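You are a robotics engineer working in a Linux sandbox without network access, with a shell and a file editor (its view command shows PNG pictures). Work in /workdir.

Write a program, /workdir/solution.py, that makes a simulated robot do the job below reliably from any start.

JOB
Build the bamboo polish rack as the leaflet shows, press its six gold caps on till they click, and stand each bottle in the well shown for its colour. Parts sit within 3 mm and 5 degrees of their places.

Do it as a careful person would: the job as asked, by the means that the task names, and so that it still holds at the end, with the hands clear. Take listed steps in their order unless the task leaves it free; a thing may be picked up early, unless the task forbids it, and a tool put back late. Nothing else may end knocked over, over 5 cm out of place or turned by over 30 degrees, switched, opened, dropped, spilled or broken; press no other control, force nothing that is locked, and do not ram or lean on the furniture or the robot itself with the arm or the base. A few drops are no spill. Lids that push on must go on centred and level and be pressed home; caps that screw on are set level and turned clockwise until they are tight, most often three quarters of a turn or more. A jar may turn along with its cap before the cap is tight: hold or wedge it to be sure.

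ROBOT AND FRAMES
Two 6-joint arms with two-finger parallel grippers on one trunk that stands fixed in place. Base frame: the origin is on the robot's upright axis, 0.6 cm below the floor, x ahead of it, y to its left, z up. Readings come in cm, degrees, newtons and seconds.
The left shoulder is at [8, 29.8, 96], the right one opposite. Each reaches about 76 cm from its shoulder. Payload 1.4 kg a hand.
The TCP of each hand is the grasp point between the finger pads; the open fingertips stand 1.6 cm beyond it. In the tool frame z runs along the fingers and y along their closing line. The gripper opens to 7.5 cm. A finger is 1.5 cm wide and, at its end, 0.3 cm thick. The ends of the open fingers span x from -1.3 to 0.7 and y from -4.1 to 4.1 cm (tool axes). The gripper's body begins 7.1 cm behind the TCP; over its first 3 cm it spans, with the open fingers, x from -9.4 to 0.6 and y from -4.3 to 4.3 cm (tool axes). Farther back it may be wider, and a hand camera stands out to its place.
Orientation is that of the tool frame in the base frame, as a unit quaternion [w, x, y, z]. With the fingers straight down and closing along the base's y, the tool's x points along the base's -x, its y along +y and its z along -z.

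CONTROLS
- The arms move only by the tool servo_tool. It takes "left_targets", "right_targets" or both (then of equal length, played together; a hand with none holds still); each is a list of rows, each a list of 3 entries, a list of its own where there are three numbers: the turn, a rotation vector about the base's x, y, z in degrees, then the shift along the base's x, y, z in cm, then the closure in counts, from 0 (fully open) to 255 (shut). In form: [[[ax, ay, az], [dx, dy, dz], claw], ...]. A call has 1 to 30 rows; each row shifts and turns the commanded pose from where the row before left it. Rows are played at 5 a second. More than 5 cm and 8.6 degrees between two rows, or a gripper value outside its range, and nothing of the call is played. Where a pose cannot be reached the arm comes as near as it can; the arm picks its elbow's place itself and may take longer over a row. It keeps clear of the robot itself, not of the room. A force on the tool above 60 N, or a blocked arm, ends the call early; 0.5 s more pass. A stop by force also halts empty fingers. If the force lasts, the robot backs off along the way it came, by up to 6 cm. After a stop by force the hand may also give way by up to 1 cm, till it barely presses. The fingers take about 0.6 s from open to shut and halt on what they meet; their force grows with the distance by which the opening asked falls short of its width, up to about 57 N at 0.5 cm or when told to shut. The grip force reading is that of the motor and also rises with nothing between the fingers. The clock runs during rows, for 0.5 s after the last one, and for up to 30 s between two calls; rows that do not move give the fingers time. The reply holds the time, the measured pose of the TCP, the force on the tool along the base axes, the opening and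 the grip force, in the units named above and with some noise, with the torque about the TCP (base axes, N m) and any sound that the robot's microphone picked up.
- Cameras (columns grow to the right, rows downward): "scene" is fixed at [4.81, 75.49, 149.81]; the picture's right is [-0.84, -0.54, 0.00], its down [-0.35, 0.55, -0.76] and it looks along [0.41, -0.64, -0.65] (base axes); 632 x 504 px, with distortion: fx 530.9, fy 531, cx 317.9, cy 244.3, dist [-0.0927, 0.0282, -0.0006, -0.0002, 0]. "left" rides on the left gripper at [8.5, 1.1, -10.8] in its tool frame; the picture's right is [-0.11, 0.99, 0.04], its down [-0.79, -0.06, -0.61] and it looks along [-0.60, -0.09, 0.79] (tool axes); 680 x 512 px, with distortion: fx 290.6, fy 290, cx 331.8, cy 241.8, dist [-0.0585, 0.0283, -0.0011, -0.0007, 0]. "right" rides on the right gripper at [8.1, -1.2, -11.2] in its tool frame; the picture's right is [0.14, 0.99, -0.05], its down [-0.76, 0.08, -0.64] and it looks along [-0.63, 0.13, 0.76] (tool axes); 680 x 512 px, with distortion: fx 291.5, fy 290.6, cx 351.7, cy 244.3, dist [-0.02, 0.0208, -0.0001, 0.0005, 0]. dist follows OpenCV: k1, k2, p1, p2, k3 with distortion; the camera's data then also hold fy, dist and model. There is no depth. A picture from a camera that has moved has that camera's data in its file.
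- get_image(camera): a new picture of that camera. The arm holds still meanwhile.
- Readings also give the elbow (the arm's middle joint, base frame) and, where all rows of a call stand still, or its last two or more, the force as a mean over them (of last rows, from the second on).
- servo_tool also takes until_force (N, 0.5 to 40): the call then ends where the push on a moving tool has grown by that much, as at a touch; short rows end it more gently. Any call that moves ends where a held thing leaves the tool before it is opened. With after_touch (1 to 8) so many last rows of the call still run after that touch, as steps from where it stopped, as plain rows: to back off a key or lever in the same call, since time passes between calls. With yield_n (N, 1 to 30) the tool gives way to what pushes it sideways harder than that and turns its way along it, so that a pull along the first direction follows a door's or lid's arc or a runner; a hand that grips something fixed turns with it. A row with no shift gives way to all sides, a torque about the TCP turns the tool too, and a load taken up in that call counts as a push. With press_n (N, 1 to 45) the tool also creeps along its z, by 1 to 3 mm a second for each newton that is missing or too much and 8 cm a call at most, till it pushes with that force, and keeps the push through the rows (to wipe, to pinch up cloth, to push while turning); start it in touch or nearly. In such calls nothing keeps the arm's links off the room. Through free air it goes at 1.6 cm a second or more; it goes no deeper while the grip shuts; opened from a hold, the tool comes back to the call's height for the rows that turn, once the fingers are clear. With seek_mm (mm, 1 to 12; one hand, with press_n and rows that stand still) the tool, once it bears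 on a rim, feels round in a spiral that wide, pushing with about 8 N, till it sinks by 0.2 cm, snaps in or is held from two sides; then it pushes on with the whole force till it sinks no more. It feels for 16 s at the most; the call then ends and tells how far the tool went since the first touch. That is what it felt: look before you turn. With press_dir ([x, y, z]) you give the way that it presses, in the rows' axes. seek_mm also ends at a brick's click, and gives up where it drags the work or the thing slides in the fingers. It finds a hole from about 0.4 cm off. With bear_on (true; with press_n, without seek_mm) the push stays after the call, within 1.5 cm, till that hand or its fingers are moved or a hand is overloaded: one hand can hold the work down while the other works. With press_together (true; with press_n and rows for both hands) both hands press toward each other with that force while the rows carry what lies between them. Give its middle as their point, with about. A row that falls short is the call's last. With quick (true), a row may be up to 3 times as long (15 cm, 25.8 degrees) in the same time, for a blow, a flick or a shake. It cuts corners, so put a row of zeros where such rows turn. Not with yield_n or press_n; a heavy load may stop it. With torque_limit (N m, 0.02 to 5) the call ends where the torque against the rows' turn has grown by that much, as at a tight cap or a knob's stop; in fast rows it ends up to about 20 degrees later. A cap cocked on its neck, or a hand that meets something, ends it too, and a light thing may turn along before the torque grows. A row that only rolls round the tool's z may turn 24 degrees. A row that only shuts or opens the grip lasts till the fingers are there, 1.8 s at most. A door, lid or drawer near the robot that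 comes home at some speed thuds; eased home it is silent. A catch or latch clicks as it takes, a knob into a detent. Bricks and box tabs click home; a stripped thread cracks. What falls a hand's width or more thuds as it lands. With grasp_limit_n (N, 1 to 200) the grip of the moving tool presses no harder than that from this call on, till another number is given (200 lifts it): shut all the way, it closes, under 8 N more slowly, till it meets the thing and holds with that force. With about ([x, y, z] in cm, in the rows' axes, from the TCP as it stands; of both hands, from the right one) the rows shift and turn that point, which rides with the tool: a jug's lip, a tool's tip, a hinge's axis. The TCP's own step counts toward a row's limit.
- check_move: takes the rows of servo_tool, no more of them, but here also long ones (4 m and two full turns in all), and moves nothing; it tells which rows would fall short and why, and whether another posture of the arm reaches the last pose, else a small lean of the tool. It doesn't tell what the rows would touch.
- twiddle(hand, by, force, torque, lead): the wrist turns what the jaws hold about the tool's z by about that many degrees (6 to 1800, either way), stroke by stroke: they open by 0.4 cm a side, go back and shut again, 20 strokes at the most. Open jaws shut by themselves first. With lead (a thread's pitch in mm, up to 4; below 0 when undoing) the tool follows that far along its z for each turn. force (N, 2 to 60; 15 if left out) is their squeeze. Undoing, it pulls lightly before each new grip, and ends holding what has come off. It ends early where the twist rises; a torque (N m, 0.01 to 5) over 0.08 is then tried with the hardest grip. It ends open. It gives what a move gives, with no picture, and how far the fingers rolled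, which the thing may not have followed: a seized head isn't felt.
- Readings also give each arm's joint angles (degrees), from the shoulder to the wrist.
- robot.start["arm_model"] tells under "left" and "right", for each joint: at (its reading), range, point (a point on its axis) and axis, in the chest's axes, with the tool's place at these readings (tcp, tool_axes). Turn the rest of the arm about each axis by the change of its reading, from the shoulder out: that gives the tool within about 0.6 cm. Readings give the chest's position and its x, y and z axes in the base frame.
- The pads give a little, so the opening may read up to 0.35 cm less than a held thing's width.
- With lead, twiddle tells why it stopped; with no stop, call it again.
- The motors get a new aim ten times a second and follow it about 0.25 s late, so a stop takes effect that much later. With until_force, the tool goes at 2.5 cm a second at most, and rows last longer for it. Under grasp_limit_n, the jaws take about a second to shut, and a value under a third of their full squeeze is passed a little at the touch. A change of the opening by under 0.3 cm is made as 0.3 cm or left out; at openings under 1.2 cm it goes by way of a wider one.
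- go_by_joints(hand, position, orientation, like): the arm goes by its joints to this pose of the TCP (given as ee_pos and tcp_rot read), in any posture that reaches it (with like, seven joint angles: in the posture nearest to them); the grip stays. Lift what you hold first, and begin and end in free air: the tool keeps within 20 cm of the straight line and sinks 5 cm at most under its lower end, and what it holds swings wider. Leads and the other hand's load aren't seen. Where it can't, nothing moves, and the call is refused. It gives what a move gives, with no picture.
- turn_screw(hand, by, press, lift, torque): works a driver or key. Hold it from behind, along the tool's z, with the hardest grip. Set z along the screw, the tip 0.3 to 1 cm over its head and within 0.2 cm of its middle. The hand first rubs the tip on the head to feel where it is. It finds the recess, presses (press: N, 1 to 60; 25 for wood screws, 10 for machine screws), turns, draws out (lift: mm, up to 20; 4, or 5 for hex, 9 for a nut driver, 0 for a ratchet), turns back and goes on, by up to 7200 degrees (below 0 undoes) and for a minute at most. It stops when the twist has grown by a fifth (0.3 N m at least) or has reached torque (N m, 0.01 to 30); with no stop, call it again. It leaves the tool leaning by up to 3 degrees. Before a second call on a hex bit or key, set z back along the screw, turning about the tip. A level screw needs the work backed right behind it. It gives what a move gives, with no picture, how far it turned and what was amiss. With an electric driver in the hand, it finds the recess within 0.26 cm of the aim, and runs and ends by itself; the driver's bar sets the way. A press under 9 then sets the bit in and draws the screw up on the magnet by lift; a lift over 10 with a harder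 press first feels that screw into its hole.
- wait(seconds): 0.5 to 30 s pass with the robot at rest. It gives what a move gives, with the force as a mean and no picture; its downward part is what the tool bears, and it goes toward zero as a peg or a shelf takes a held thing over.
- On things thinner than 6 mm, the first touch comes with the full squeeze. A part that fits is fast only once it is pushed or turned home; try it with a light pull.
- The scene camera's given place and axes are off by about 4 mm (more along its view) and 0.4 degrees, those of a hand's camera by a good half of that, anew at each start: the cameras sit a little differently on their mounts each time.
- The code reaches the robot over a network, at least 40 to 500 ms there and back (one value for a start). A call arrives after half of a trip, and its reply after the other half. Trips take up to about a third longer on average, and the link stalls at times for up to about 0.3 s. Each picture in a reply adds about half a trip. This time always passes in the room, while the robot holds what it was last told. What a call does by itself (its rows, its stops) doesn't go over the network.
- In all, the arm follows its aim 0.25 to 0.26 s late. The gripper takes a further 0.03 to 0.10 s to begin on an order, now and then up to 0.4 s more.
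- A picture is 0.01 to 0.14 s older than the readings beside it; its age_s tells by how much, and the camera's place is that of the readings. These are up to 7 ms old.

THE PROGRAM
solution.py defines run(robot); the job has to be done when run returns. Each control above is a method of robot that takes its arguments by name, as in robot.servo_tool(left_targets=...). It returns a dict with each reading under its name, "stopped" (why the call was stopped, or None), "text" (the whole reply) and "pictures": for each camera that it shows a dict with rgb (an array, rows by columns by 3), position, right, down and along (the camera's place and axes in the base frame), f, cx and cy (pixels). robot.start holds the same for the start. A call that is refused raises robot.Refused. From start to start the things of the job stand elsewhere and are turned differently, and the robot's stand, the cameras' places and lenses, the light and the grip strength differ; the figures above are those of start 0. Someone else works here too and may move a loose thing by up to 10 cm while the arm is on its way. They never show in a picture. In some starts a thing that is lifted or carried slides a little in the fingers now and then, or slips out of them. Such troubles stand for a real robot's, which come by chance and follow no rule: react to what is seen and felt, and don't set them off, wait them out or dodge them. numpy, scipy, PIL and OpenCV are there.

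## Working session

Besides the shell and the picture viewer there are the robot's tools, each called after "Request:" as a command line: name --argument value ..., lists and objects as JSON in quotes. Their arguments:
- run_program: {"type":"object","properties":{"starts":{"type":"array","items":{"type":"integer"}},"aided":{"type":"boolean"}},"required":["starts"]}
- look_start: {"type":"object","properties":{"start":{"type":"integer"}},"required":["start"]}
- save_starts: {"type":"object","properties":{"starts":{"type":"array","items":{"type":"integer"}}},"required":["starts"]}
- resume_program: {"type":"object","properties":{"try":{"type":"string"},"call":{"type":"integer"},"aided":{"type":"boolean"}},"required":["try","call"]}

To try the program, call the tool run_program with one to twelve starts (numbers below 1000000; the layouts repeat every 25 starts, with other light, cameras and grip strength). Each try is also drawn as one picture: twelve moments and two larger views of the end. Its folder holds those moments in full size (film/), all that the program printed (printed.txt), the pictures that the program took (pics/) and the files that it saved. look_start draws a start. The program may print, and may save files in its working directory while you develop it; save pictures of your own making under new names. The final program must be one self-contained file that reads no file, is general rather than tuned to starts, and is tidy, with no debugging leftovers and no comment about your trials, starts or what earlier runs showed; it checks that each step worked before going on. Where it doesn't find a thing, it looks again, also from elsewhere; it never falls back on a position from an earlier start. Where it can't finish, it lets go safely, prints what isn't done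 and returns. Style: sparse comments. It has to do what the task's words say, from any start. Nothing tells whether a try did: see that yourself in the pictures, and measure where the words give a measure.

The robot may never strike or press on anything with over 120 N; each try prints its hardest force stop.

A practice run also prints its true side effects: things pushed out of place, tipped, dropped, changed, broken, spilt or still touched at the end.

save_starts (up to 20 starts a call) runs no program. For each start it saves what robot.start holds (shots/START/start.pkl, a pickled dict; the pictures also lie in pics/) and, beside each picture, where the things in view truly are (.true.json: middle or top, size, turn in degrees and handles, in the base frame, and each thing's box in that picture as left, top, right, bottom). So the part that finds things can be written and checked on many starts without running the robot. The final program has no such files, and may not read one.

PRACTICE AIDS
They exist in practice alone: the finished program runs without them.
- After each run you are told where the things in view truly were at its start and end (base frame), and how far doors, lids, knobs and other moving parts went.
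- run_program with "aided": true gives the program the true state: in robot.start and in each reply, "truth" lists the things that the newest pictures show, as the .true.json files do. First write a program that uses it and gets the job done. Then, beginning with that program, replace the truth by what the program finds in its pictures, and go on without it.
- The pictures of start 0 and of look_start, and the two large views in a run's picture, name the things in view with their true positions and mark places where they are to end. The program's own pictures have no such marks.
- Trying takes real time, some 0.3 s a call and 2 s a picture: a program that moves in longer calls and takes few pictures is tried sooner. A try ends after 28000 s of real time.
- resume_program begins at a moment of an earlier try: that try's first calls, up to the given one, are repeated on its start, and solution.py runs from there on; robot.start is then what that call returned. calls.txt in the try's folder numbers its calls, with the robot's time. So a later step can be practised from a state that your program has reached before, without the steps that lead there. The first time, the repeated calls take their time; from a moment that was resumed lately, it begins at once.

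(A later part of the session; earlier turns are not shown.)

```bash
cd /workdir && cat parts/a_math.py parts/b_shapes.py parts/c_view.py
```

```text
"""Builds the bamboo polish rack, clicks its caps on and fills its wells as the leaflet shows.

Units are cm, degrees and newtons. The world frame is the base frame lowered to the table top.
"""
import itertools

import cv2
import numpy as np
from scipy import ndimage
from scipy.optimize import linear_sum_assignment
from scipy.spatial import cKDTree
from scipy.spatial.transform import Rotation


# ---------------------------------------------------------------- geometry

UP = np.array([0.0, 0.0, 1.0])
RAD = np.pi / 180


def rot(v):
    return cv2.Rodrigues(np.asarray(v, float) * RAD)[0]


def rotvec(R):
    return Rotation.from_matrix(R).as_rotvec() / RAD


def rx(a):
    c, s = np.cos(a * RAD), np.sin(a * RAD)
    return np.array([[1, 0, 0], [0, c, -s], [0, s, c]])


def ry(a):
    c, s = np.cos(a * RAD), np.sin(a * RAD)
    return np.array([[c, 0, s], [0, 1, 0], [-s, 0, c]])


def rz(a):
    c, s = np.cos(a * RAD), np.sin(a * RAD)
    return np.array([[c, -s, 0], [s, c, 0], [0, 0, 1]])


def pose(R=None, p=(0, 0, 0)):
    T = np.eye(4)
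    if R is not None:
        T[:3, :3] = R
    T[:3, 3] = p
    return T


def shift(x, y, z):
    return pose(None, (x, y, z))


def about(R, point):
    return pose(R, point - R @ point)


def raised(T, height):
    return shift(0, 0, height) @ T


def inv(T):
    return pose(T[:3, :3].T, -T[:3, :3].T @ T[:3, 3])


def apply(T, points):
    return np.asarray(points, float) @ T[:3, :3].T + T[:3, 3]


def apply_all(poses, points):
    return points @ poses[:, :3, :3].transpose(0, 2, 1) + poses[:, None, :3, 3]


def unit(v):
    v = np.asarray(v, float)
    return v / (np.linalg.norm(v, axis=-1, keepdims=True) + 1e-12)


def wrap(angle, period=360.0):
    return (angle + period / 2) % period - period / 2


def yaw_of(T):
    return np.arctan2(T[1, 0], T[0, 0]) / RAD


def lean_of(T):
    return np.arccos(np.clip(T[2, 2], -1, 1)) / RAD


def nudge(twist):
    """The pose for a small motion: rotation vector, then shift."""
    return pose(rot(twist[:3]), twist[3:])


def nudges(twists):
    poses = np.tile(np.eye(4), (len(twists), 1, 1))
    poses[:, :3, :3] = Rotation.from_rotvec(twists[:, :3] * RAD).as_matrix()
    poses[:, :3, 3] = twists[:, 3:]
    return poses


def twist_of(T):
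    return np.r_[rotvec(T[:3, :3]), T[:3, 3]]


def adjoint(T):
    """Turns a twist in the frame T into the same motion in the frame that T is given in."""
    R, (x, y, z) = T[:3, :3], T[:3, 3]
    A = np.zeros((6, 6))
    A[:3, :3] = A[3:, 3:] = R
    A[3:, :3] = RAD * np.array([[0, -z, y], [z, 0, -x], [-y, x, 0]]) @ R
    return A


def blend(A, B, share):
    return A @ nudge(twist_of(inv(A) @ B) * share)


def distance_to_line(points, a, b):
    along = np.clip((points - a) @ (b - a) / ((b - a) @ (b - a)), 0, 1)
    return np.linalg.norm(points - a - along[:, None] * (b - a), axis=1)


def lattice(*axes):
    return np.stack(np.meshgrid(*axes, indexing="ij"), -1).reshape(-1, len(axes)).astype(float)


# ---------------------------------------------------------------- arm kinematics

SIGN = {"left": 1.0, "right": -1.0}
UPPER_ARM, FOREARM, WRIST, HAND, HAND_OFFSET, ELBOW_BEND = 26.4, 25.23, 7.39, 16.66, 4.42, 13.76
LOW_LIMIT = np.array([-100, -40, 22, -86, -85, -115.0])
HIGH_LIMIT = np.array([100, 110, 165, 86, 85, 115.0])
BODY_BALLS = np.array([(x, side * y, z, radius) for side in (-1, 1)
                       for x, y, z, radius in [(0.2, 3.8, 0.5, 1.8), (-3, 2.3, -5.9, 5.9), (8.9, 1.2, -11.8, 1.9), (-4.4, 1, -18, 5)]])


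def mount_of(hand):
    return np.array([6.0, 30.0 * SIGN[hand], 96.0])


def links(hand, q):
    """Frames of upper arm, forearm, wrist, hand and tool; q is azimuth, shoulder, elbow, pitch, yaw, roll."""
    upper = pose(rz(q[0]), mount_of(hand)) @ pose(ry(q[1]), (2.0, 0, 0))
    fore = upper @ pose(ry(q[2] - ELBOW_BEND), (0, 0, UPPER_ARM))
    wrist = fore @ pose(ry(q[3] + ELBOW_BEND), (0, 0, FOREARM))
    palm = wrist @ pose(rx(q[4]) @ rz(q[5]), (0, 0, WRIST))
    return upper, fore, wrist, palm, palm @ shift(HAND_OFFSET, 0, HAND)


def fk(hand, q):
    return links(hand, q)[-1]


def jacobian(hand, q):
    """The twist about the arm's mount that a degree of each joint gives the tool."""
    upper, fore, wrist, palm, _ = np.array(links(hand, q))[:, :3]
    axes = np.array([UP, upper[:, 1], fore[:, 1], wrist[:, 1], wrist[:, 0], palm[:, 2]])
    points = np.array([mount_of(hand), upper[:, 3], fore[:, 3], wrist[:, 3], palm[:, 3], palm[:, 3]]) - mount_of(hand)
    return np.hstack([axes, np.cross(points, axes) * RAD]).T


def ik(hand, T, measured=False):
    w = apply(T, (-HAND_OFFSET, 0, -HAND)) - mount_of(hand)
    azimuth = np.arctan2(w[1], w[0]) / RAD
    M = rz(-azimuth) @ T[:3, :3]
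    pitch = np.arctan2(M[0, 2], M[2, 2]) % (2 * np.pi)
    r, z = np.hypot(w[0], w[1]) - 2.0 - WRIST * np.sin(pitch), w[2] - WRIST * np.cos(pitch)
    cosine = (r * r + z * z - UPPER_ARM ** 2 - FOREARM ** 2) / (2 * UPPER_ARM * FOREARM)
    if abs(cosine) >= 1 and not measured:
        return None
    bend = np.arccos(np.clip(cosine, -1, 0.9999))
    shoulder = (np.arctan2(r, z) - np.arctan2(FOREARM * np.sin(bend), UPPER_ARM + FOREARM * cosine)) / RAD
    elbow = bend / RAD + ELBOW_BEND
    return np.array([azimuth, shoulder, elbow, pitch / RAD - shoulder - elbow,
                     np.arcsin(np.clip(-M[1, 2], -1, 1)) / RAD, np.arctan2(M[1, 0], M[1, 1]) / RAD])


def within_limits(q, margin=0.0):
    return q is not None and np.minimum(q - LOW_LIMIT, HIGH_LIMIT - q).min() > margin


def body_gap(q):
    """Room between the hand and the robot's trunk, its own arm and the parked one, less the controller's margins."""
    upper, fore, _, _, tool = links("left", q)
    points, mount = apply(tool, BODY_BALLS[:, :3]), mount_of("left")
    x, y, z = (points - mount).T
    trunk = np.linalg.norm(np.maximum([x - 9.8, np.abs(z + 13.9) - 3.1], 0), axis=0)
    parked = np.linalg.norm(np.maximum([x - 27, 55.5 - np.abs(y), -1 - z], 0), axis=0)
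    column = distance_to_line(points, mount - 12 * UP, mount + 0.6 * UP) - 5.6
    own = distance_to_line(points, upper[:3, 3], fore[:3, 3]) - 3
    return (np.min([trunk, parked, column, own], 0) - BODY_BALLS[:, 3]).min()


def gravity_load(q):
    """Torque of the arm's own weight on the shoulder, elbow, pitch and yaw joints, in kg m."""
    upper, fore, pitch, yaw = np.array([q[1], q[1] + q[2] - ELBOW_BEND, q[1] + q[2] + q[3], q[4]]) * RAD
    wrist = 0.144 * np.sin(pitch)
    elbow = wrist + 0.505 * np.sin(fore)
    return np.array([elbow + 0.845 * np.sin(upper), elbow, wrist, 0.08 * np.sin(yaw) * np.cos(pitch)])


def tool_rot(heading, tilt, roll=0.0):
    """Fingers down, then tilted so that they point toward the heading."""
    return rz(heading) @ ry(180 - tilt) @ rz(roll)


def read_pose(reply, hand):
    w, x, y, z = reply[hand + "_tcp_rot"]
    return pose(Rotation.from_quat([x, y, z, w]).as_matrix(), reply[hand + "_ee_pos"])


# ---------------------------------------------------------------- the parts, at their nominal size

BASE_TOP, SLOT_FLOOR, SLOT_X = 1.7, 0.7, 9.4
ROW_Y, STEP_TOP, PEG_HEIGHT, PEG_RADIUS = (-5.0, 0.0, 5.0), (2.8, 5.4, 8.0), 1.95, 0.3
SHELF_TOP, WELL_FLOOR, WELL_X = 1.2, 0.4, (-5.0, 0.0, 5.0)
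CAP_TOP, BOTTLE_RADIUS = 1.55, 1.45
HOLDER_TOP = 0.5
PAD, FINGERTIPS = 1.0, np.array([0.05, 0, 1.6])


def line(a, b):
    a, b = np.array(a, float), np.array(b, float)
    count = max(2, int(np.linalg.norm(b - a) / 0.7))
    along = (np.arange(count)[:, None] + 0.5) / count * 0.92 + 0.04
    return np.hstack([a + along * (b - a), np.tile(unit(b - a), (count, 1))])


def loop(corners):
    return np.vstack([line(a, b) for a, b in zip(corners, np.roll(corners, 1, 0))])


def prism(corners, depth):
    corners = np.array(corners, float)
    return np.vstack([loop(corners), loop(corners + depth)] + [line(c, c + depth) for c in corners])


def oblong(half_x, half_y, z=0.0, x=0.0):
    return [(x - half_x, -half_y, z), (x + half_x, -half_y, z), (x + half_x, half_y, z), (x - half_x, half_y, z)]


def ring(centre, radius, count):
    a = np.arange(count) * 2 * np.pi / count
    return np.c_[np.array(centre) + radius * np.c_[np.cos(a), np.sin(a), 0 * a], -np.sin(a), np.cos(a), 0 * a]


class Shape:
    """A kind of part: boxes and turned pieces, its sharp edges, inner points by paint, and the ways it can rest."""

    def __init__(self, name, period, core, rests, boxes=(), turned=(), edges=()):
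        self.name, self.period, self.core, self.rests = name, period, core, rests
        self.edges = np.vstack([np.zeros((0, 6)), *edges])
        self.turned = [(np.array([0, y, 0.0]), np.array(profile)) for y, profile in turned]
        solids = [(*low, *high, False) for low, high in boxes]
        for (_, y, _), profile in self.turned:
            r = profile[:, 0].max()
            solids.append((-r, y - r, profile[0, 1], r, y + r, profile[-1, 1], True))
        solids = np.array(solids, float)
        self.centres, self.halves = (solids[:, :3] + solids[:, 3:6]) / 2, (solids[:, 3:6] - solids[:, :3]) / 2
        self.is_round = solids[:, 6] > 0
        self.hulls = [lattice(*zip(low, high)) for low, high in boxes]
        self.hulls += [np.vstack([ring(foot + UP * z, r, 8)[:, :3] for r, z in profile]) for foot, profile in self.turned]
        self.skin = np.vstack(self.hulls + [self.edges[::2, :3]])
        self.middle = (self.skin.min(0) + self.skin.max(0)) / 2
        self.radius = np.linalg.norm(self.skin - self.middle, axis=1).max()

    def outline(self, eye):
        """Points and tangents on the edges and on the silhouette as seen from the eye."""
        found = [self.edges]
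        for foot, profile in self.turned:
            sight = unit(eye - foot - UP * profile[:, 1].mean())
            across = unit([-sight[1], sight[0] + 1e-6, 0])
            k = np.diff(profile[:, 1]).argmax()
            for side in (-across, across):
                found.append(line(*(foot + r * side + z * UP for r, z in profile[k:k + 2])))
            count = int(3 + 4 * profile[k, 0]) if len(self.turned) > 1 else 11
            a = (np.arange(2 * count)[:, None] + 0.5) * np.pi / count
            out = np.cos(a) * across + np.sin(a) * np.cross(sight, across)
            flat = np.hypot(out[:, 0], out[:, 1])
            r, z = profile[(np.c_[flat, out[:, 2]] @ profile.T).argmax(1)].T
            found.append(np.c_[foot + np.c_[out[:, :2] * (r / flat)[:, None], z], np.cross(out, sight)])
        found = np.vstack(found)
        return found[:, :3], found[:, 3:]

    def blocks(self, points, eye):
        """Which points have this shape between them and the eye."""
        start = points[:, None] - self.centres
        way = (eye - points)[:, None] + 1e-9
        halves = self.halves - np.where(self.is_round, 0.15 * self.halves[:, 0], 0.03)[:, None]
        halves[self.is_round, 2] -= 0.2 * self.halves[self.is_round, 0]
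        a, b = (-halves - start) / way, (halves - start) / way
        enter, leave = np.maximum(np.minimum(a, b).max(2), 0), np.minimum(np.maximum(a, b).min(2), 1)
        nearest = np.clip(-(start * way)[..., :2].sum(2) / (way[..., :2] ** 2).sum(2), enter, leave)
        passes = np.linalg.norm((start + nearest[..., None] * way)[..., :2], axis=2) > halves[:, 0]
        return ((leave > enter) & ~(passes & self.is_round)).any(1)

    def distance(self, points):
        d = np.abs(points[:, None] - self.centres)
        d[:, self.is_round, 0] = np.hypot(d[:, self.is_round, 0], d[:, self.is_round, 1])
        d[:, self.is_round, 1] = 0
        d -= self.halves
        return (np.linalg.norm(np.maximum(d, 0), axis=2) + np.minimum(d.max(2), 0)).min(1)


def make_side():
    outline, boxes, pegs, core = [(-0.6, 7.5, 0), (-0.6, -7.5, 0)], [], [], []
    for y, top in zip(ROW_Y, STEP_TOP):
        outline += [(-0.6, y - 2.5, top), (-0.6, y + 2.5, top)]
        boxes.append(((-0.6, y - 2.5, 0), (0.6, 7.5, top)))
        pegs.append((y, [(PEG_RADIUS, top), (PEG_RADIUS, top + PEG_HEIGHT - 0.1), (PEG_RADIUS - 0.1, top + PEG_HEIGHT)]))
        core += [(0, y + dy, z) for dy in (-2.2, -0.7, 0.7, 2.2) for z in np.arange(top - 0.3, 1, -2.2)]
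        core.append((0, y, top + 1.6))
    lying = [pose(ry(a), (0, 0, 0.6)) for a in (-90, 90)]
    return Shape("side", 360, {"wood": np.array(core)}, [shift(0, 0, HOLDER_TOP), pose()] + lying,
                 boxes, pegs, [prism(outline, (1.2, 0, 0))])


SIDE = make_side()
BASE = Shape("base", 180, {"wood": lattice(np.linspace(-11.2, 11.2, 8), np.linspace(-8.4, 8.4, 6), [1.3])}, [pose()],
             [((-11.8, -9, 0), (11.8, 9, BASE_TOP))], (),
             [prism(oblong(11.8, 9), (0, 0, BASE_TOP))] + [loop(oblong(0.655, 7.56, BASE_TOP, x)) for x in (-SLOT_X, SLOT_X)])
SHELF = Shape("shelf", 180, {"wood": lattice(np.linspace(-10.4, 10.4, 12), (-2, 2), [0.8])}, [pose()],
              [((-10.8, -2.35, 0), (10.8, 2.35, SHELF_TOP))], (),
              [prism(oblong(10.8, 2.35), (0, 0, SHELF_TOP))] + [ring((x, 0, SHELF_TOP), 0.345, 8) for x in (-SLOT_X, SLOT_X)]
              + [ring((x, 0, SHELF_TOP), 1.515, 14) for x in WELL_X])
CAP = Shape("cap", 0, {"wood": np.vstack([ring((0, 0, z), 0.35, 4)[:, :3] for z in (0.5, 1.0)])},
            [pose(), pose(rx(180), (0, 0, 1.55)), pose(ry(90), (0, 0, 0.8))],
            turned=[(0, [(0.8, 0), (0.8, 1.1), (0.64, 1.38), (0.3, 1.52), (0, 1.55)])])
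BOTTLE = Shape("bottle", 0, {"dark": np.vstack([ring((0, 0, z), 0.35, 4)[:, :3] for z in (4.3, 5.1)]),
                             "colour": np.vstack([ring((0, 0, z), 1.0, 5)[:, :3] for z in (0.8, 2.0)])},
               [pose(), pose(ry(90), (0, 0, 1.4))],
               turned=[(0, [(1.25, 0), (1.4, 0.25), (1.4, 2.9), (1.2, 3.35), (0.8, 3.6)]), (0, [(0.8, 3.85), (0.7, 6.9)])],
               edges=[ring((0, 0, 6.95), 0.56, 8)])
HOLDER_RAILS = Shape("rails", 180, {}, [], [((-1.3, -5.0, -0.5), (1.3, 5.0, 1.1))])


def finger_pieces(width):
    """Convex pieces of the gripper in the tool frame."""
    levels = [(1.6, -0.5, 0.3), (-1.0, -2.3, 0.75), (-5.3, -7.1, 2.4), (-7.1, -8.6, 2.4)]
    pieces = []
    for side in (-1, 1):
        slices = [side * np.array([0, width / 2, 0]) + [(0.6, 0, z), (0.6, side * out, z), (far, 0, z), (far, side * out, z)]
                  for z, far, out in levels]
        pieces += [np.vstack(pair) for pair in zip(slices, slices[1:])]
    return pieces + [lattice((-9.4, 0.6), (-4.6, 4.6), (-6.2, -10.5))]


# ---------------------------------------------------------------- pictures

class View:
    """One picture from a hand camera, with the joint readings that it was taken at."""

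    def __init__(self, hand, picture, q, width):
        self.hand, self.q, self.width = hand, q, width
        self.focal = np.array([picture["f"], picture.get("fy", picture["f"])])
        self.centre = np.array([picture["cx"], picture["cy"]])
        self.dist = np.array(picture.get("dist", np.zeros(5)), float)
        self.rgb = np.asarray(picture["rgb"], np.uint8)
        self.size = np.array(self.rgb.shape[1::-1])
        self.play = np.zeros(6)
        self.pose = self.clear = self.barely_clear = self.grey = None
        self.cache = {}

    def project(self, points):
        """Pixels of points given in the camera's frame."""
        z = np.maximum(points[..., 2], 0.05)
        x, y = points[..., 0] / z, points[..., 1] / z
        r = np.minimum(x * x + y * y, 4)
        k1, k2, p1, p2 = self.dist[:4]
        gain = 1 + k1 * r + k2 * r * r + np.clip(2 * (p1 * y + p2 * x), -0.1, 0.1)
        return np.stack([x * gain + p2 * r, y * gain + p1 * r], -1) * self.focal + self.centre

    def pixels(self, points):
        return self.project(apply(inv(self.pose), points))

    def rays(self, uv):
        camera = np.array([[self.focal[0], 0, self.centre[0]], [0, self.focal[1], self.centre[1]], [0, 0, 1]])
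        flat = cv2.undistortPoints(np.asarray(uv, float).reshape(-1, 1, 2), camera, self.dist)[:, 0]
        return np.c_[flat, np.ones(len(flat))]

    def cover(self, hulls, grow):
        """Mask of convex pieces given in the camera's frame."""
        mask = np.zeros(self.rgb.shape[:2], np.uint8)
        for hull in hulls:
            if hull[:, 2].min() > 1:
                cv2.fillConvexPoly(mask, cv2.convexHull(self.project(hull).round().astype(np.int32)), 1)
        return cv2.dilate(mask, np.ones((2 * grow + 1, 2 * grow + 1), np.uint8)) > 0

    def hide_gripper(self, camera_in_tool):
        pieces = finger_pieces(self.width) + [lattice((-8, -0.5), (-4, 4), (-10, -14))]
        uncovered = ~self.cover([apply(inv(camera_in_tool), piece) for piece in pieces], 0)
        margin = cv2.distanceTransform(np.pad(uncovered[1:-1, 1:-1], 1).astype(np.uint8), cv2.DIST_C, 3)
        self.clear, self.barely_clear = margin > 4, margin > 1

    def at(self, image, uv, *layer):
        column, row = (np.clip(uv[..., k] + 0.5, 0, self.size[k] - 1).astype(int) for k in (0, 1))
        return image[(*layer, row, column)]

    def kept(self, key, make):
        if key not in self.cache:
            self.cache[key] = make()
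        return self.cache[key]

    def smooth(self):
        return self.kept("smooth", lambda: cv2.GaussianBlur(self.rgb.astype(np.float32), (0, 0), 0.7))

    def tones(self):
        """Logarithms of red to green, green to blue and brightness."""
        def make():
            r, g, b = cv2.split(np.log(self.smooth() + 4))
            return np.dstack([r - g, g - b, np.maximum(np.maximum(r, g), b)])
        return self.kept("tones", make)

    def paint(self, name):
        """1 where the picture shows that paint, -1 where it doesn't, 0 where the gripper is in the way."""
        def make():
            red, yellow, light = cv2.split(self.tones() - self.grey.astype(np.float32))
            tint = np.hypot(red, yellow)
            dark = (light < -0.6) & (tint < 0.25 - 0.15 * np.minimum(light + 1, 0))
            if name == "wood":
                match = (red > 0.03) & (red < 0.55) & (yellow > 0.2) & (red + yellow > 0.36) & (yellow > 0.9 * red)
            elif name == "dark":
                # From overhead, a bottle's coloured top hides its black cap.
                below = ring((0, 0, -100), 48, 24)[:, :3] @ self.pose[:3, :3]
                return (2 * dark.astype(np.int8) - 1) * (self.clear & ~self.cover([np.maximum(below, (-999, -999, 5))], 0))
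            elif name == "table":
                match = (tint < 0.13) & (light > -0.55) & (light < 0.35)
            else:
                match = ~dark
            return (2 * match.astype(np.int8) - 1) * self.clear
        return self.kept(name, make)

    def votes(self, name, points, mask):
        uv = self.pixels(points)
        return self.at(self.paint(name), uv).astype(int) * self.at(mask, uv)

    def edge_distances(self):
        """For six directions of an edge's normal, the distance to the nearest such edge."""
        def make():
            dx, dy = (cv2.Sobel(self.smooth(), cv2.CV_32F, *order) for order in ((1, 0), (0, 1)))
            rows, columns = np.nonzero(cv2.Canny(dx.astype(np.int16), dy.astype(np.int16), 35, 70, L2gradient=True))
            dx, dy = dx[rows, columns], dy[rows, columns]
            angle = np.arctan2(2 * (dx * dy).sum(1), (dx * dx - dy * dy).sum(1)) / 2 / RAD
            maps = np.ones((6, *self.rgb.shape[:2]), np.uint8)
            for k, layer in enumerate(maps):
                alike = np.abs(wrap(angle - 30 * k, 180)) < 27
                layer[rows[alike], columns[alike]] = 0
                layer[:] = np.minimum(4 * cv2.distanceTransform(layer, cv2.DIST_L2, 3), 255)
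            return maps
        return self.kept("edges", make)

    def find_edges(self, uv, normal, reach):
        """Offset along each normal to the most likely edge within reach, and whether there is one."""
        steps = np.arange(-np.ceil(reach.max()) - 1, np.ceil(reach.max()) + 1.01, 0.5)
        spots = uv[:, None] + steps[:, None] * normal[:, None]
        profile = 0
        for aside in (-1.2, 0, 1.2):
            spot = (spots + aside * (normal[:, None, ::-1] * (1, -1))).astype(np.float32)
            profile = profile + cv2.remap(self.smooth(), spot, None, cv2.INTER_CUBIC, borderMode=cv2.BORDER_REPLICATE) / 3
        slope = np.linalg.norm(profile[:, 2:] - profile[:, :-2], axis=2)
        before, here, after, steps = slope[:, :-2], slope[:, 1:-1], slope[:, 2:], steps[2:-2]
        peak = (here >= before) & (here > after) & (here > 6) & (np.abs(steps) <= reach[:, None])
        score = peak * np.minimum(here, 25) * np.exp(-0.5 * (steps / (0.6 * reach[:, None])) ** 2)
        best = np.arange(len(uv)), score.argmax(1)
        bend = np.minimum(before[best] - 2 * here[best] + after[best], -1e-6)
        return steps[best[1]] + np.clip(0.25 * (before[best] - after[best]) / bend, -0.5, 0.5), score[best] > 0
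```

```bash
cd /workdir && cat parts/d_world.py
```

```text
# ---------------------------------------------------------------- what is where

RESTING = np.array([0.15, 0.15, 0, 0, 0, 0.02])


def on_table(reach, turn):
    """Uncertainty of a thing that lies flat, as a twist in level axes."""
    return RESTING + (0, 0, turn, reach, reach, 0)


def after_slide(shape):
    """Uncertainty of a thing that has slid between the pads, as a twist in tool axes."""
    reach = min(0.8, 0.3 * shape.radius)
    return np.array([0.3, 6, 0.3, reach, 0.02, reach])


class Thing:
    """A part. Its pose is kept relative to its carrier: the table (None), a hand (its name) or the base."""

    def __init__(self, shape, index):
        self.shape, self.slots = shape, slice(index, index + 6)
        self.carrier = self.local = self.fit = self.colour = None
        self.in_holder = self.lost = self.just_found = False

    def fits_worse(self, wooden, turned):
        """Whether the last picture showed less than that share of its edges."""
        return self.fit is not None and self.fit < (wooden if self.shape.period else turned)


class World:
    """A Kalman filter over the arms' kinematic errors and the poses of the parts, fed by edges in the pictures."""

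    HEIGHT, SCALE, STAND_LIMIT, FIXED = 0, 1, 2, 59
    ARM = {"left": slice(3, 31), "right": slice(31, 59)}
    OFFSET, SAG, STAND, MOUNT, PLAY = slice(0, 6), slice(6, 10), slice(10, 16), slice(16, 22), slice(22, 28)
    ARM_DOUBT = np.array([0.7, 1, 1, 4, 3, 3, 0.3, 0.5, 2, 3, 0.3, 0.6, 0.5, 1.5, 1.5, 1.0,
                          0.25, 0.25, 0.25, 0.2, 0.2, 0.3, 0.12, 0.05, 0.05, 0.1, 0.14, 0.14])

    def __init__(self, brackets, table_height):
        self.brackets, self.things, self.grey = brackets, [], {}
        self.furniture, self.right_limit = [], -50.0
        self.x = np.zeros(self.FIXED)
        self.x[:3] = table_height, 0.96, 8.9
        self.P = np.diag(np.r_[1.5, 0.03, 0.3, self.ARM_DOUBT, self.ARM_DOUBT] ** 2)
        for hand in SIGN:
            self.x[self.ARM[hand]][self.SAG] = 0.4, 0.6, 3.8, 6.0
            # However the joints err, the fingertips are read to within about a centimetre.
            A = self.arm_jacobians(hand, np.array([0, 20, 95, 65, 0, 0]))[0][3:]
            A[:, self.HEIGHT] = 0
            self.P -= self.P @ A.T @ np.linalg.solve(A @ self.P @ A.T + 0.5 * np.eye(3), A @ self.P)
        self.first_doubt = self.P.copy()

    @property
    def scale(self):
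        return self.x[self.SCALE]

    def joint_errors(self, hand, q):
        """Offsets, sag, and a misplaced stand, which the joints follow only up to a limit."""
        errors = self.x[self.ARM[hand]]
        stand = np.linalg.solve(jacobian(hand, q), errors[self.STAND])
        stand /= max(1, np.abs(stand).max() / self.x[self.STAND_LIMIT])
        return errors[self.OFFSET] + errors[self.PLAY] + stand + (0, *errors[self.SAG] * gravity_load(q), 0)

    def links(self, hand, q):
        return raised(np.array(links(hand, q + self.joint_errors(hand, q))), -self.x[self.HEIGHT])

    def tool(self, hand, q):
        """Where the tool truly is at these joint readings."""
        return self.links(hand, q)[-1]

    def joints(self, hand, T, rounds=2):
        """The readings at which the tool truly is at T, or None out of reach."""
        q = true = ik(hand, raised(T, self.x[self.HEIGHT]))
        if not within_limits(true, -1):
            return None
        for _ in range(rounds):
            q = true - self.joint_errors(hand, np.maximum(q, LOW_LIMIT - 4))
        return q

    def bracket(self, hand):
        return self.brackets[hand] @ nudge(self.x[self.ARM[hand]][self.MOUNT])

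    def arm_jacobians(self, hand, q):
        """Twists of the tool and of the camera, each in its own frame, for a change of each state."""
        tool = self.tool(hand, q)
        J = np.zeros((6, len(self.P)))
        for k in [self.HEIGHT, *range(self.FIXED)[self.ARM[hand]]]:
            self.x[k] += 1e-4
            D = inv(tool) @ self.tool(hand, q)
            self.x[k] -= 1e-4
            J[:, k] = np.array([D[2, 1] / RAD, D[0, 2] / RAD, D[1, 0] / RAD, *D[:3, 3]]) / 1e-4
        camera = adjoint(inv(self.bracket(hand))) @ J
        camera[:, self.ARM[hand]][:, self.MOUNT] = np.eye(6)
        return J, camera

    def all(self, shape):
        return [thing for thing in self.things if thing.shape is shape]

    def place_of(self, thing, tool=None):
        if thing.carrier is None:
            return thing.local
        return (tool if thing.carrier in SIGN else thing.carrier.local) @ thing.local

    def middle_of(self, thing):
        return apply(self.place_of(thing), thing.shape.middle * self.scale)

    def top_of(self, thing):
        """Where a finger that comes down over the part's middle meets it."""
        top = apply(self.place_of(thing), thing.shape.skin * self.scale)[:, 2].max()
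        return np.r_[self.middle_of(thing)[:2], top - (SHELF_TOP - WELL_FLOOR) * self.scale * (thing.shape is SHELF)]

    def standing(self):
        return [thing for thing in self.things if thing.carrier not in SIGN and not thing.lost and not (thing.carrier and thing.carrier.lost)]

    def fixtures(self):
        return [(WALL, shift(0, self.right_limit, 0))] + self.furniture

    def add(self, shape, T, doubt):
        thing = Thing(shape, len(self.P))
        self.P = np.pad(self.P, (0, 6))
        self.things.append(thing)
        self.put(thing, None, T, doubt)
        return thing

    def put(self, thing, carrier, local, doubt):
        thing.carrier, thing.local, thing.lost, thing.in_holder = carrier, local, False, False
        self.P[thing.slots] = self.P[:, thing.slots] = 0
        self.loosen(thing, doubt)

    def loosen(self, thing, doubt, pivot=None):
        """Adds uncertainty, given as a twist along the carrier's axes about the pivot."""
        A = adjoint(inv(thing.local) @ shift(*(thing.local[:3, 3] if pivot is None else pivot))) * doubt
        self.P[thing.slots, thing.slots] += A @ A.T

    def fade(self, factor):
        """Trusts all that was learnt that many times less, though no less than at the start."""
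        self.P = self.P * factor
        A = np.eye(len(self.P))[:self.FIXED]
        self.P -= self.P @ A.T @ np.linalg.solve(A @ self.P @ A.T + self.first_doubt / (1 - 1 / factor), A @ self.P)

    def age(self, held):
        """Lets old pictures count for less, and allows for a slip of the held part."""
        drift = np.r_[0, 0, 0, self.ARM_DOUBT, self.ARM_DOUBT] * 0.004
        self.P[:self.FIXED, :self.FIXED] += np.diag(drift ** 2)
        for thing in self.standing():
            self.loosen(thing, np.array([0.02, 0.02, 0.03, 0.015, 0.015, 0.002]) * (0.4 if thing.carrier else 1))
        if held:
            self.loosen(held, np.array([0.05, 0.5, 0.05, 0.04, 0.005, 0.04]), np.zeros(3))

    def carried(self, thing, tool_J):
        """The twist that a change of each state gives a part by way of its carrier."""
        if thing.carrier in SIGN:
            return adjoint(inv(thing.local)) @ tool_J
        A = np.zeros((6, len(self.P)))
        if thing.carrier:
            A[:, thing.carrier.slots] = adjoint(inv(thing.local))
        return A

    def hand_over(self, thing, carrier, hand, q):
        """Passes a part to or from the hand, keeping what is known of its pose."""
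        tool, tool_J = self.tool(hand, q), self.arm_jacobians(hand, q)[0]
        T, F = self.place_of(thing, tool), np.eye(len(self.P))
        F[thing.slots] += self.carried(thing, tool_J)
        thing.carrier, thing.local, thing.in_holder = carrier, np.eye(4), False
        thing.local = inv(self.place_of(thing, tool)) @ T
        F[thing.slots] -= self.carried(thing, tool_J)
        self.P = F @ self.P @ F.T

    def reframe(self, thing, turn):
        """Turns a symmetrical part's frame within it."""
        F = np.eye(len(self.P))
        F[thing.slots, thing.slots] = adjoint(inv(turn))
        thing.local, self.P = thing.local @ turn, F @ self.P @ F.T

    def constrain(self, thing, local, free, doubt, pivot):
        """Moves a part to where its contacts put it; only along the free axes does the earlier uncertainty stay."""
        A, F = adjoint(inv(local) @ shift(*pivot)), np.eye(len(self.P))
        F[thing.slots, thing.slots] = (A * free) @ np.linalg.inv(A)
        thing.local, self.P = local, F @ self.P @ F.T
        self.loosen(thing, np.array(doubt), pivot)

    def locate(self, view):
        """Sets the view's camera pose from the present calibration."""
        self.x[self.ARM[view.hand]][self.PLAY] = view.play
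        view.pose = self.tool(view.hand, view.q) @ self.bracket(view.hand)
        view.grey = self.grey.get(view.hand)
        if view.clear is None:
            view.hide_gripper(self.bracket(view.hand))

    def hidden(self, points, eye, placed):
        out = np.zeros(len(points), bool)
        rays = unit(points - eye)
        for shape, T in placed:
            to_middle = apply(T, shape.middle * self.scale) - eye
            near = (to_middle @ to_middle - (rays @ to_middle) ** 2 < shape.radius ** 2) & ~out
            if near.any():
                out[near] = shape.blocks(apply(inv(T), points[near]) / self.scale, apply(inv(T), eye) / self.scale)
        return out

    def visible_outline(self, view, shape, T, placed, held=False):
        """Local points, pixels and pixel normals of the edges that the view should show."""
        eye = view.pose[:3, 3]
        points, tangents = shape.outline(apply(inv(T), eye) / self.scale)
        points = points * self.scale
        seen = inv(view.pose) @ T
        uv = view.project(apply(seen, points))
        keep = view.at(view.barely_clear if held and shape is CAP else view.clear, uv)
        keep[keep] = ~self.hidden(apply(T, points[keep]), eye, placed)
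        points, uv = points[keep], uv[keep]
        normal = unit(view.project(apply(seen, points + 0.02 * tangents[keep])) - uv)[:, ::-1] * (1, -1)
        return points, uv, normal

    def agreement(self, shape, poses, views, outlines=None, blur=3.0, masks=None):
        """How well each pose agrees with the paint in the views and, given outlines, with their edges."""
        paint = {name: np.zeros((2, len(poses))) for name in shape.core}
        edge = np.zeros((2, len(poses)))
        for k, view in enumerate(views):
            seen = inv(view.pose) @ poses
            for name, points in shape.core.items():
                uv = view.project(apply_all(seen, points * self.scale))
                votes = view.at(view.paint(name), uv) * (view.at(masks[k], uv) if masks else 1)
                paint[name] += votes.mean(1), np.abs(votes).mean(1)
            if outlines and len(outlines[k][0]):
                points, _, normal = outlines[k]
                uv = view.project(apply_all(seen, points))
                layer = np.round(np.arctan2(normal[:, 1], normal[:, 0]) / RAD / 30).astype(int) % 6
                clear = view.at(view.clear, uv)
                near = np.maximum(0, 1 - view.at(view.edge_distances(), uv, layer) / (4 * blur))
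                edge[0] += np.where(clear, near, 0.3).sum(1)
                edge[1] += len(points)
        return np.min([votes / (count + 0.1) for votes, count in paint.values()], 0), edge[0] / (edge[1] + 1)

    def settle(self, shape, T, spread, views, placed=(), masks=None, count=400, rounds=5):
        """Samples poses round T, ever closer, for the one that agrees best. Gives it with both agreements."""
        random = np.random.default_rng(0)
        mean, weigh = np.zeros(6), np.linalg.inv(spread + 1e-8 * np.eye(6))
        for _ in range(rounds):
            centre = T @ nudge(mean)
            outlines = [self.visible_outline(view, shape, centre, [(shape, centre), *placed]) for view in views]
            outlines = [[part[::1 + len(part) // 90] for part in outline] for outline in outlines]
            twists = mean + random.standard_normal((count, 6)) @ np.linalg.cholesky(spread + 1e-8 * np.eye(6)).T
            twists[0] = mean
            nearest = min(np.linalg.norm(view.pose[:3, 3] - centre[:3, 3]) for view in views)
            blur = np.clip(1.5 * self.scatter(shape, spread) * views[0].focal[0] / nearest, 3, 40)
            paint, edge = self.agreement(shape, T @ nudges(twists), views, outlines, blur, masks)
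            score = 0.5 * paint + edge - 0.002 * ((twists @ weigh) * twists).sum(1)
            best = twists[np.argsort(-score)[:count // 16]]
            mean, spread = best[0], (best - best[0]).T @ (best - best[0]) / len(best) * 0.6 + 0.02 * spread
        paint, edge = self.agreement(shape, (T @ nudge(mean))[None], views, outlines, 3.0, masks)
        return T @ nudge(mean), paint[0], edge[0]

    @staticmethod
    def scatter(shape, spread):
        """Roughly how far the points of a shape stray under this covariance of its twist."""
        points = shape.skin[::1 + len(shape.skin) // 12] * (1 if shape.period else UP)
        rows = np.concatenate([np.cross(points[:, None], np.eye(3)) * RAD, np.tile(np.eye(3), (len(points), 1, 1))], 2)
        return np.sqrt(max(((rows @ spread) * rows).sum() / len(points) / 2, 0))

    def track(self, view):
        """Observes a picture. Where parts don't fit, it tries again, doubting first the arm, then those parts."""
        def snapshot():
            return self.x.copy(), self.P.copy(), [(thing.local, thing.fit) for thing in self.things], view.pose, view.play

        def restore(state):
            self.x, self.P, view.pose, view.play = state[0].copy(), state[1].copy(), *state[3:]
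            for thing, (local, fit) in zip(self.things, state[2]):
                thing.local, thing.fit = local, fit

        before = snapshot()
        quality = self.observe(view)
        best = snapshot()
        for doubt_arm in (True, False):
            misfits = [thing for thing in self.things if thing.fits_worse(*((0.8, 0.6) if thing.carrier in SIGN else (0.55, 0.35)))]
            if not misfits or doubt_arm and quality > 0.65:
                continue
            restore(before)
            if doubt_arm:
                self.fade(6)
            else:
                for thing in misfits:
                    if thing.carrier in SIGN:
                        self.loosen(thing, after_slide(thing.shape), PAD * UP)
                    else:
                        self.loosen(thing, np.array([1.5, 1.5, 0.5, 0.1, 0.1, 0.15]) if thing.carrier or thing.in_holder else on_table(0.6, 3))
            other = self.observe(view, 4 if doubt_arm else 1)
            note("  retrack", doubt_arm, [t.shape.name for t in misfits], quality, other)  # dev
            if other > quality and np.mean([thing.fit or 0 for thing in misfits]) > 0.15 + np.mean([best[2][self.things.index(thing)][1] for thing in misfits]):
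                quality, best = other, snapshot()
            restore(best)
        self.notice_gaps(view)

    def notice_gaps(self, view):
        """Marks the loose parts as lost in whose places the picture shows the bare table."""
        eye = view.pose[:3, 3]
        for thing in self.standing():
            if not thing.carrier and thing.fits_worse(0.5, 0.3) and np.linalg.norm(self.middle_of(thing) - eye) < 40:
                core = next(iter(thing.shape.core.values())) * self.scale
                votes = view.votes("table", apply(thing.local, core), view.clear)
                thing.lost = (votes > 0).mean() > (0.3 if thing.shape.period else 0.8)
                if thing.lost: note("GONE", thing.shape.name, self.things.index(thing), thing.fit)  # dev

    def observe(self, view, slack=1):
        """Corrects arm and parts by one picture. Each part's fit becomes the share of its edges that were found."""
        hand = view.hand
        play = np.arange(self.FIXED)[self.ARM[hand]][self.PLAY]
        self.P[play] = self.P[:, play] = 0
        self.P[play, play] = (slack * self.ARM_DOUBT[self.PLAY]) ** 2
        self.locate(view)
        tool_J, camera_J = self.arm_jacobians(hand, view.q)
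        present = self.standing() + [thing for thing in self.things if thing.carrier == hand]
        prior_x, prior_places = self.x.copy(), [thing.local for thing in self.things]
        for thing in self.things:
            thing.fit = None

        def assume(change):
            self.x = prior_x + change[:self.FIXED]
            for thing, local in zip(self.things, prior_places):
                thing.local = local @ nudge(change[thing.slots])
            tool = self.tool(hand, view.q)
            view.pose, view.play = tool @ self.bracket(hand), self.x[play]
            places = {thing: self.place_of(thing, tool) for thing in present}
            solids = [(thing.shape, T) for thing, T in places.items()]
            return places, solids + self.furniture + [(HOLDER_RAILS, T) for thing, T in places.items() if thing.in_holder]

        def relative_jacobian(thing):
            A = self.carried(thing, tool_J) - adjoint(inv(places[thing]) @ view.pose) @ camera_J
            A[:, thing.slots] += np.eye(6)
            return A

        change, doubt = np.zeros(len(self.P)), self.P
        places, solids = assume(change)
        shown = {}
        for thing in present:
            if np.linalg.norm(places[thing][:3, 3] - view.pose[:3, 3]) < 58:
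                count = len(self.visible_outline(view, thing.shape, places[thing], solids, thing.carrier == hand)[0])
                if count >= (25 if thing.shape.period else 8):
                    shown[thing] = count
        reach = {}
        for thing in sorted(shown, key=shown.get, reverse=True):
            A = relative_jacobian(thing)
            spread = A @ doubt @ A.T
            zoom = view.focal[0] / np.linalg.norm(apply(places[thing], thing.shape.middle) - view.pose[:3, 3])
            reach[thing] = 2.5 * self.scatter(thing.shape, spread) * zoom
            if reach[thing] > 8:
                others = [solid for solid in solids if solid[1] is not places[thing] or solid[0] is HOLDER_RAILS]
                T, paint, edge = self.settle(thing.shape, places[thing], spread, [view], others, count=800, rounds=7)
                if edge > 0.4:
                    noise = np.diag(np.repeat([(2 / zoom / thing.shape.radius / RAD) ** 2, (1 / zoom) ** 2], 3))
                    gain = doubt @ A.T @ np.linalg.inv(spread + noise)
                    change, doubt = change + gain @ twist_of(inv(places[thing]) @ T), doubt - gain @ A @ doubt
                    places, solids = assume(change)

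        rounds = 5 if max(reach.values(), default=0) > 4 else 3
        information = np.zeros_like(self.P)
        for step in range(rounds):
            blocks = []
            for thing in shown:
                points, uv, normal = self.visible_outline(view, thing.shape, places[thing], solids, thing.carrier == hand)
                points, uv, normal = (part[lone_edges(uv, normal)] for part in (points, uv, normal))
                if len(points) < 6:
                    continue
                span = max(2.0, np.clip(reach[thing], 3, 7) * 0.65 ** step)
                offset, found = view.find_edges(uv, normal, np.full(len(uv), span))
                thing.fit = np.mean(found & (np.abs(offset) < 1.2))
                if step >= rounds - 1 and thing.fit < 0.3:
                    continue
                seen = inv(view.pose) @ places[thing]
                moved = view.project(apply(seen, points[:, None] + 0.01 * np.eye(3))) - uv[:, None]
                slope = (moved * normal[:, None]).sum(2) / 0.01
                rows = np.c_[np.cross(points, slope) * RAD, slope, (slope * points).sum(1) / self.scale]
                A = np.vstack([relative_jacobian(thing), np.eye(len(self.P))[self.SCALE]])
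                noise = span / 4 * (1.5 if thing.shape.period else 2.5) * max(1, found.sum() / 50) ** 0.5
                blocks.append((A, rows[found], offset[found] + rows[found] @ (A @ change), span / 3.5, noise))
            for _ in range(3):
                information, pull = np.zeros_like(self.P), np.zeros(len(self.P))
                for A, rows, target, soft, noise in blocks:
                    weight = 1 / (1 + ((target - rows @ (A @ change)) / soft) ** 2) / noise ** 2
                    information += A.T @ ((rows.T * weight) @ rows) @ A
                    pull += A.T @ (rows.T @ (weight * target))
                change = np.linalg.solve(np.eye(len(pull)) + self.P @ information, self.P @ pull)
            places, solids = assume(change)
        P = np.linalg.solve(np.eye(len(change)) + self.P @ information, self.P)
        self.P = (P + P.T) / 2
        counts = {thing: min(count, 80) for thing, count in shown.items() if thing.fit is not None}
        return sum(thing.fit * count for thing, count in counts.items()) / max(1, sum(counts.values()))

    def search(self, shape, views, rests, most, cells, spread=(0.3, 0.3, 3, 0.4, 0.4, 0.1), least=(0.3, 0.55)):
        """Poses of up to so many parts of this shape, over these spots of the table, that no known part accounts for."""
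        placed = [(thing.shape, self.place_of(thing)) for thing in self.standing()] + self.furniture * (shape is CAP)
        masks = [~view.cover([apply(inv(view.pose) @ T, hull * self.scale) for other, T in placed for hull in other.hulls], 2)
                 for view in views]
        heart = next(iter(shape.core.values())).mean(0) * self.scale
        guesses = []
        for rest in rests:
            rest = pose(rest[:3, :3], rest[:3, 3] * self.scale)
            spots = cells
            for name, core in list(shape.core.items())[:None if rest[2, 2] > 0.9 else 1]:
                height = UP * apply(rest, core.mean(0) * self.scale)[2]
                votes = np.array([view.votes(name, spots + height, mask) for view, mask in zip(views, masks)])
                spots = spots[votes.sum(0) > 0.2 * np.abs(votes).sum(0) + min(1.0, 0.3 * len(views))]
            spots = spots + UP * apply(rest, heart)[2]
            if shape is CAP:
                around = spots[:, None] + ring((0, 0, 0), 2.3, 8)[:, :3]
                spots = spots[(sum(view.votes("wood", around, mask) for view, mask in zip(views, masks)) > 0).sum(1) < 3]
            spots = np.random.default_rng(0).permutation(spots)[:4000]
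            period = shape.period if abs(rest[2, 2]) > 0.9 else 360
            for yaw in np.arange(0, period or 1, 6 if shape.period else 15):
                R = rz(yaw) @ rest[:3, :3]
                poses = np.tile(pose(R), (len(spots), 1, 1))
                poses[:, :3, 3] = spots - R @ heart
                guesses.append(poses)
        guesses = np.concatenate(guesses)
        guesses = guesses[self.plausible(shape, guesses, views, masks)]
        paint = self.agreement(shape, guesses, views, masks=masks)[0]
        corners = apply_all(guesses, shape.skin[::1 + len(shape.skin) // 8])
        tried = []
        core = np.vstack(list(shape.core.values())) * self.scale
        while len(tried) < 12 + 6 * most and len(paint) and paint.max() > 0.3:
            k = paint.argmax()
            A = adjoint(pose(guesses[k][:3, :3].T)) * spread
            near = self.best_views(views, guesses[k])
            T, _, edge = result = self.settle(shape, guesses[k], A @ A.T, near, placed, masks, 160, 3)
            if edge > least[1] - 0.15:
                T, _, edge = result = self.settle(shape, T, A @ A.T / 3, near, placed, masks, 160, 4)
            tried.append(result)
            paint[np.linalg.norm(corners - corners[k], axis=2).max(1) < 1.0 + 0.1 * shape.radius] = -1
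            if edge > 0.7:
                inside = shape.distance(apply_all(inv(T) @ guesses, core).reshape(-1, 3) / self.scale) < 0.4
                paint[inside.reshape(len(guesses), -1).mean(1) > 0.3] = -1
        found = []
        for T, paint, edge in sorted(tried, key=lambda result: -0.5 * result[1] - result[2]):
            apart = all(other.distance(apply(inv(U) @ T, core) / self.scale).min() > 0.1
                        for other, U in placed + [(shape, U) for U, _ in found])
            if paint > least[0] and edge > least[1] + 0.4 * max(0, 0.8 - paint) and apart and len(found) < most:
                found.append((T, 0.5 * paint + edge))
        return found

    def plausible(self, shape, guesses, views, masks):
        """Indices of the best guesses by a quick test of a few inner points."""
        name, core = next(iter(shape.core.items()))
        order = np.argsort(-np.linalg.norm(core - core.mean(0), axis=1))
        keep, misses = np.arange(len(guesses)), np.zeros(len(guesses))
        for tested, point in enumerate(core[order] * self.scale):
            spots = guesses[keep, :3, :3] @ point + guesses[keep, :3, 3]
            misses[keep] += sum(view.votes(name, spots, mask) for view, mask in zip(views, masks)) < 0
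            keep = keep[misses[keep] <= 2 + 0.15 * tested]
        return keep[np.argsort(misses[keep] + np.random.default_rng(0).random(len(keep)))[:6000]]

    @staticmethod
    def best_views(views, T):
        """The nearest few views of a place, and a spread of the others."""
        showing = [view for view in views if view.at(view.clear, view.pixels(T[:3, 3]))] or views
        showing = sorted(showing, key=lambda view: np.linalg.norm(view.pose[:3, 3] - T[:3, 3]))
        return showing[:3] + showing[3:11][::1 + len(showing) // 8]


def lone_edges(uv, normal):
    """Leaves out edges that run so close beside another that the picture merges them."""
    keep = np.ones(len(uv), bool)
    if len(uv) > 1:
        a, b = cKDTree(uv).query_pairs(12, output_type="ndarray").T
        gap = np.abs(((uv[a] - uv[b]) * normal[a]).sum(1))
        twins = (np.abs((normal[a] * normal[b]).sum(1)) > 0.985) & (gap > 0.8) & (gap < 2.8)
        keep[a[twins]] = keep[b[twins]] = False
    return keep
```

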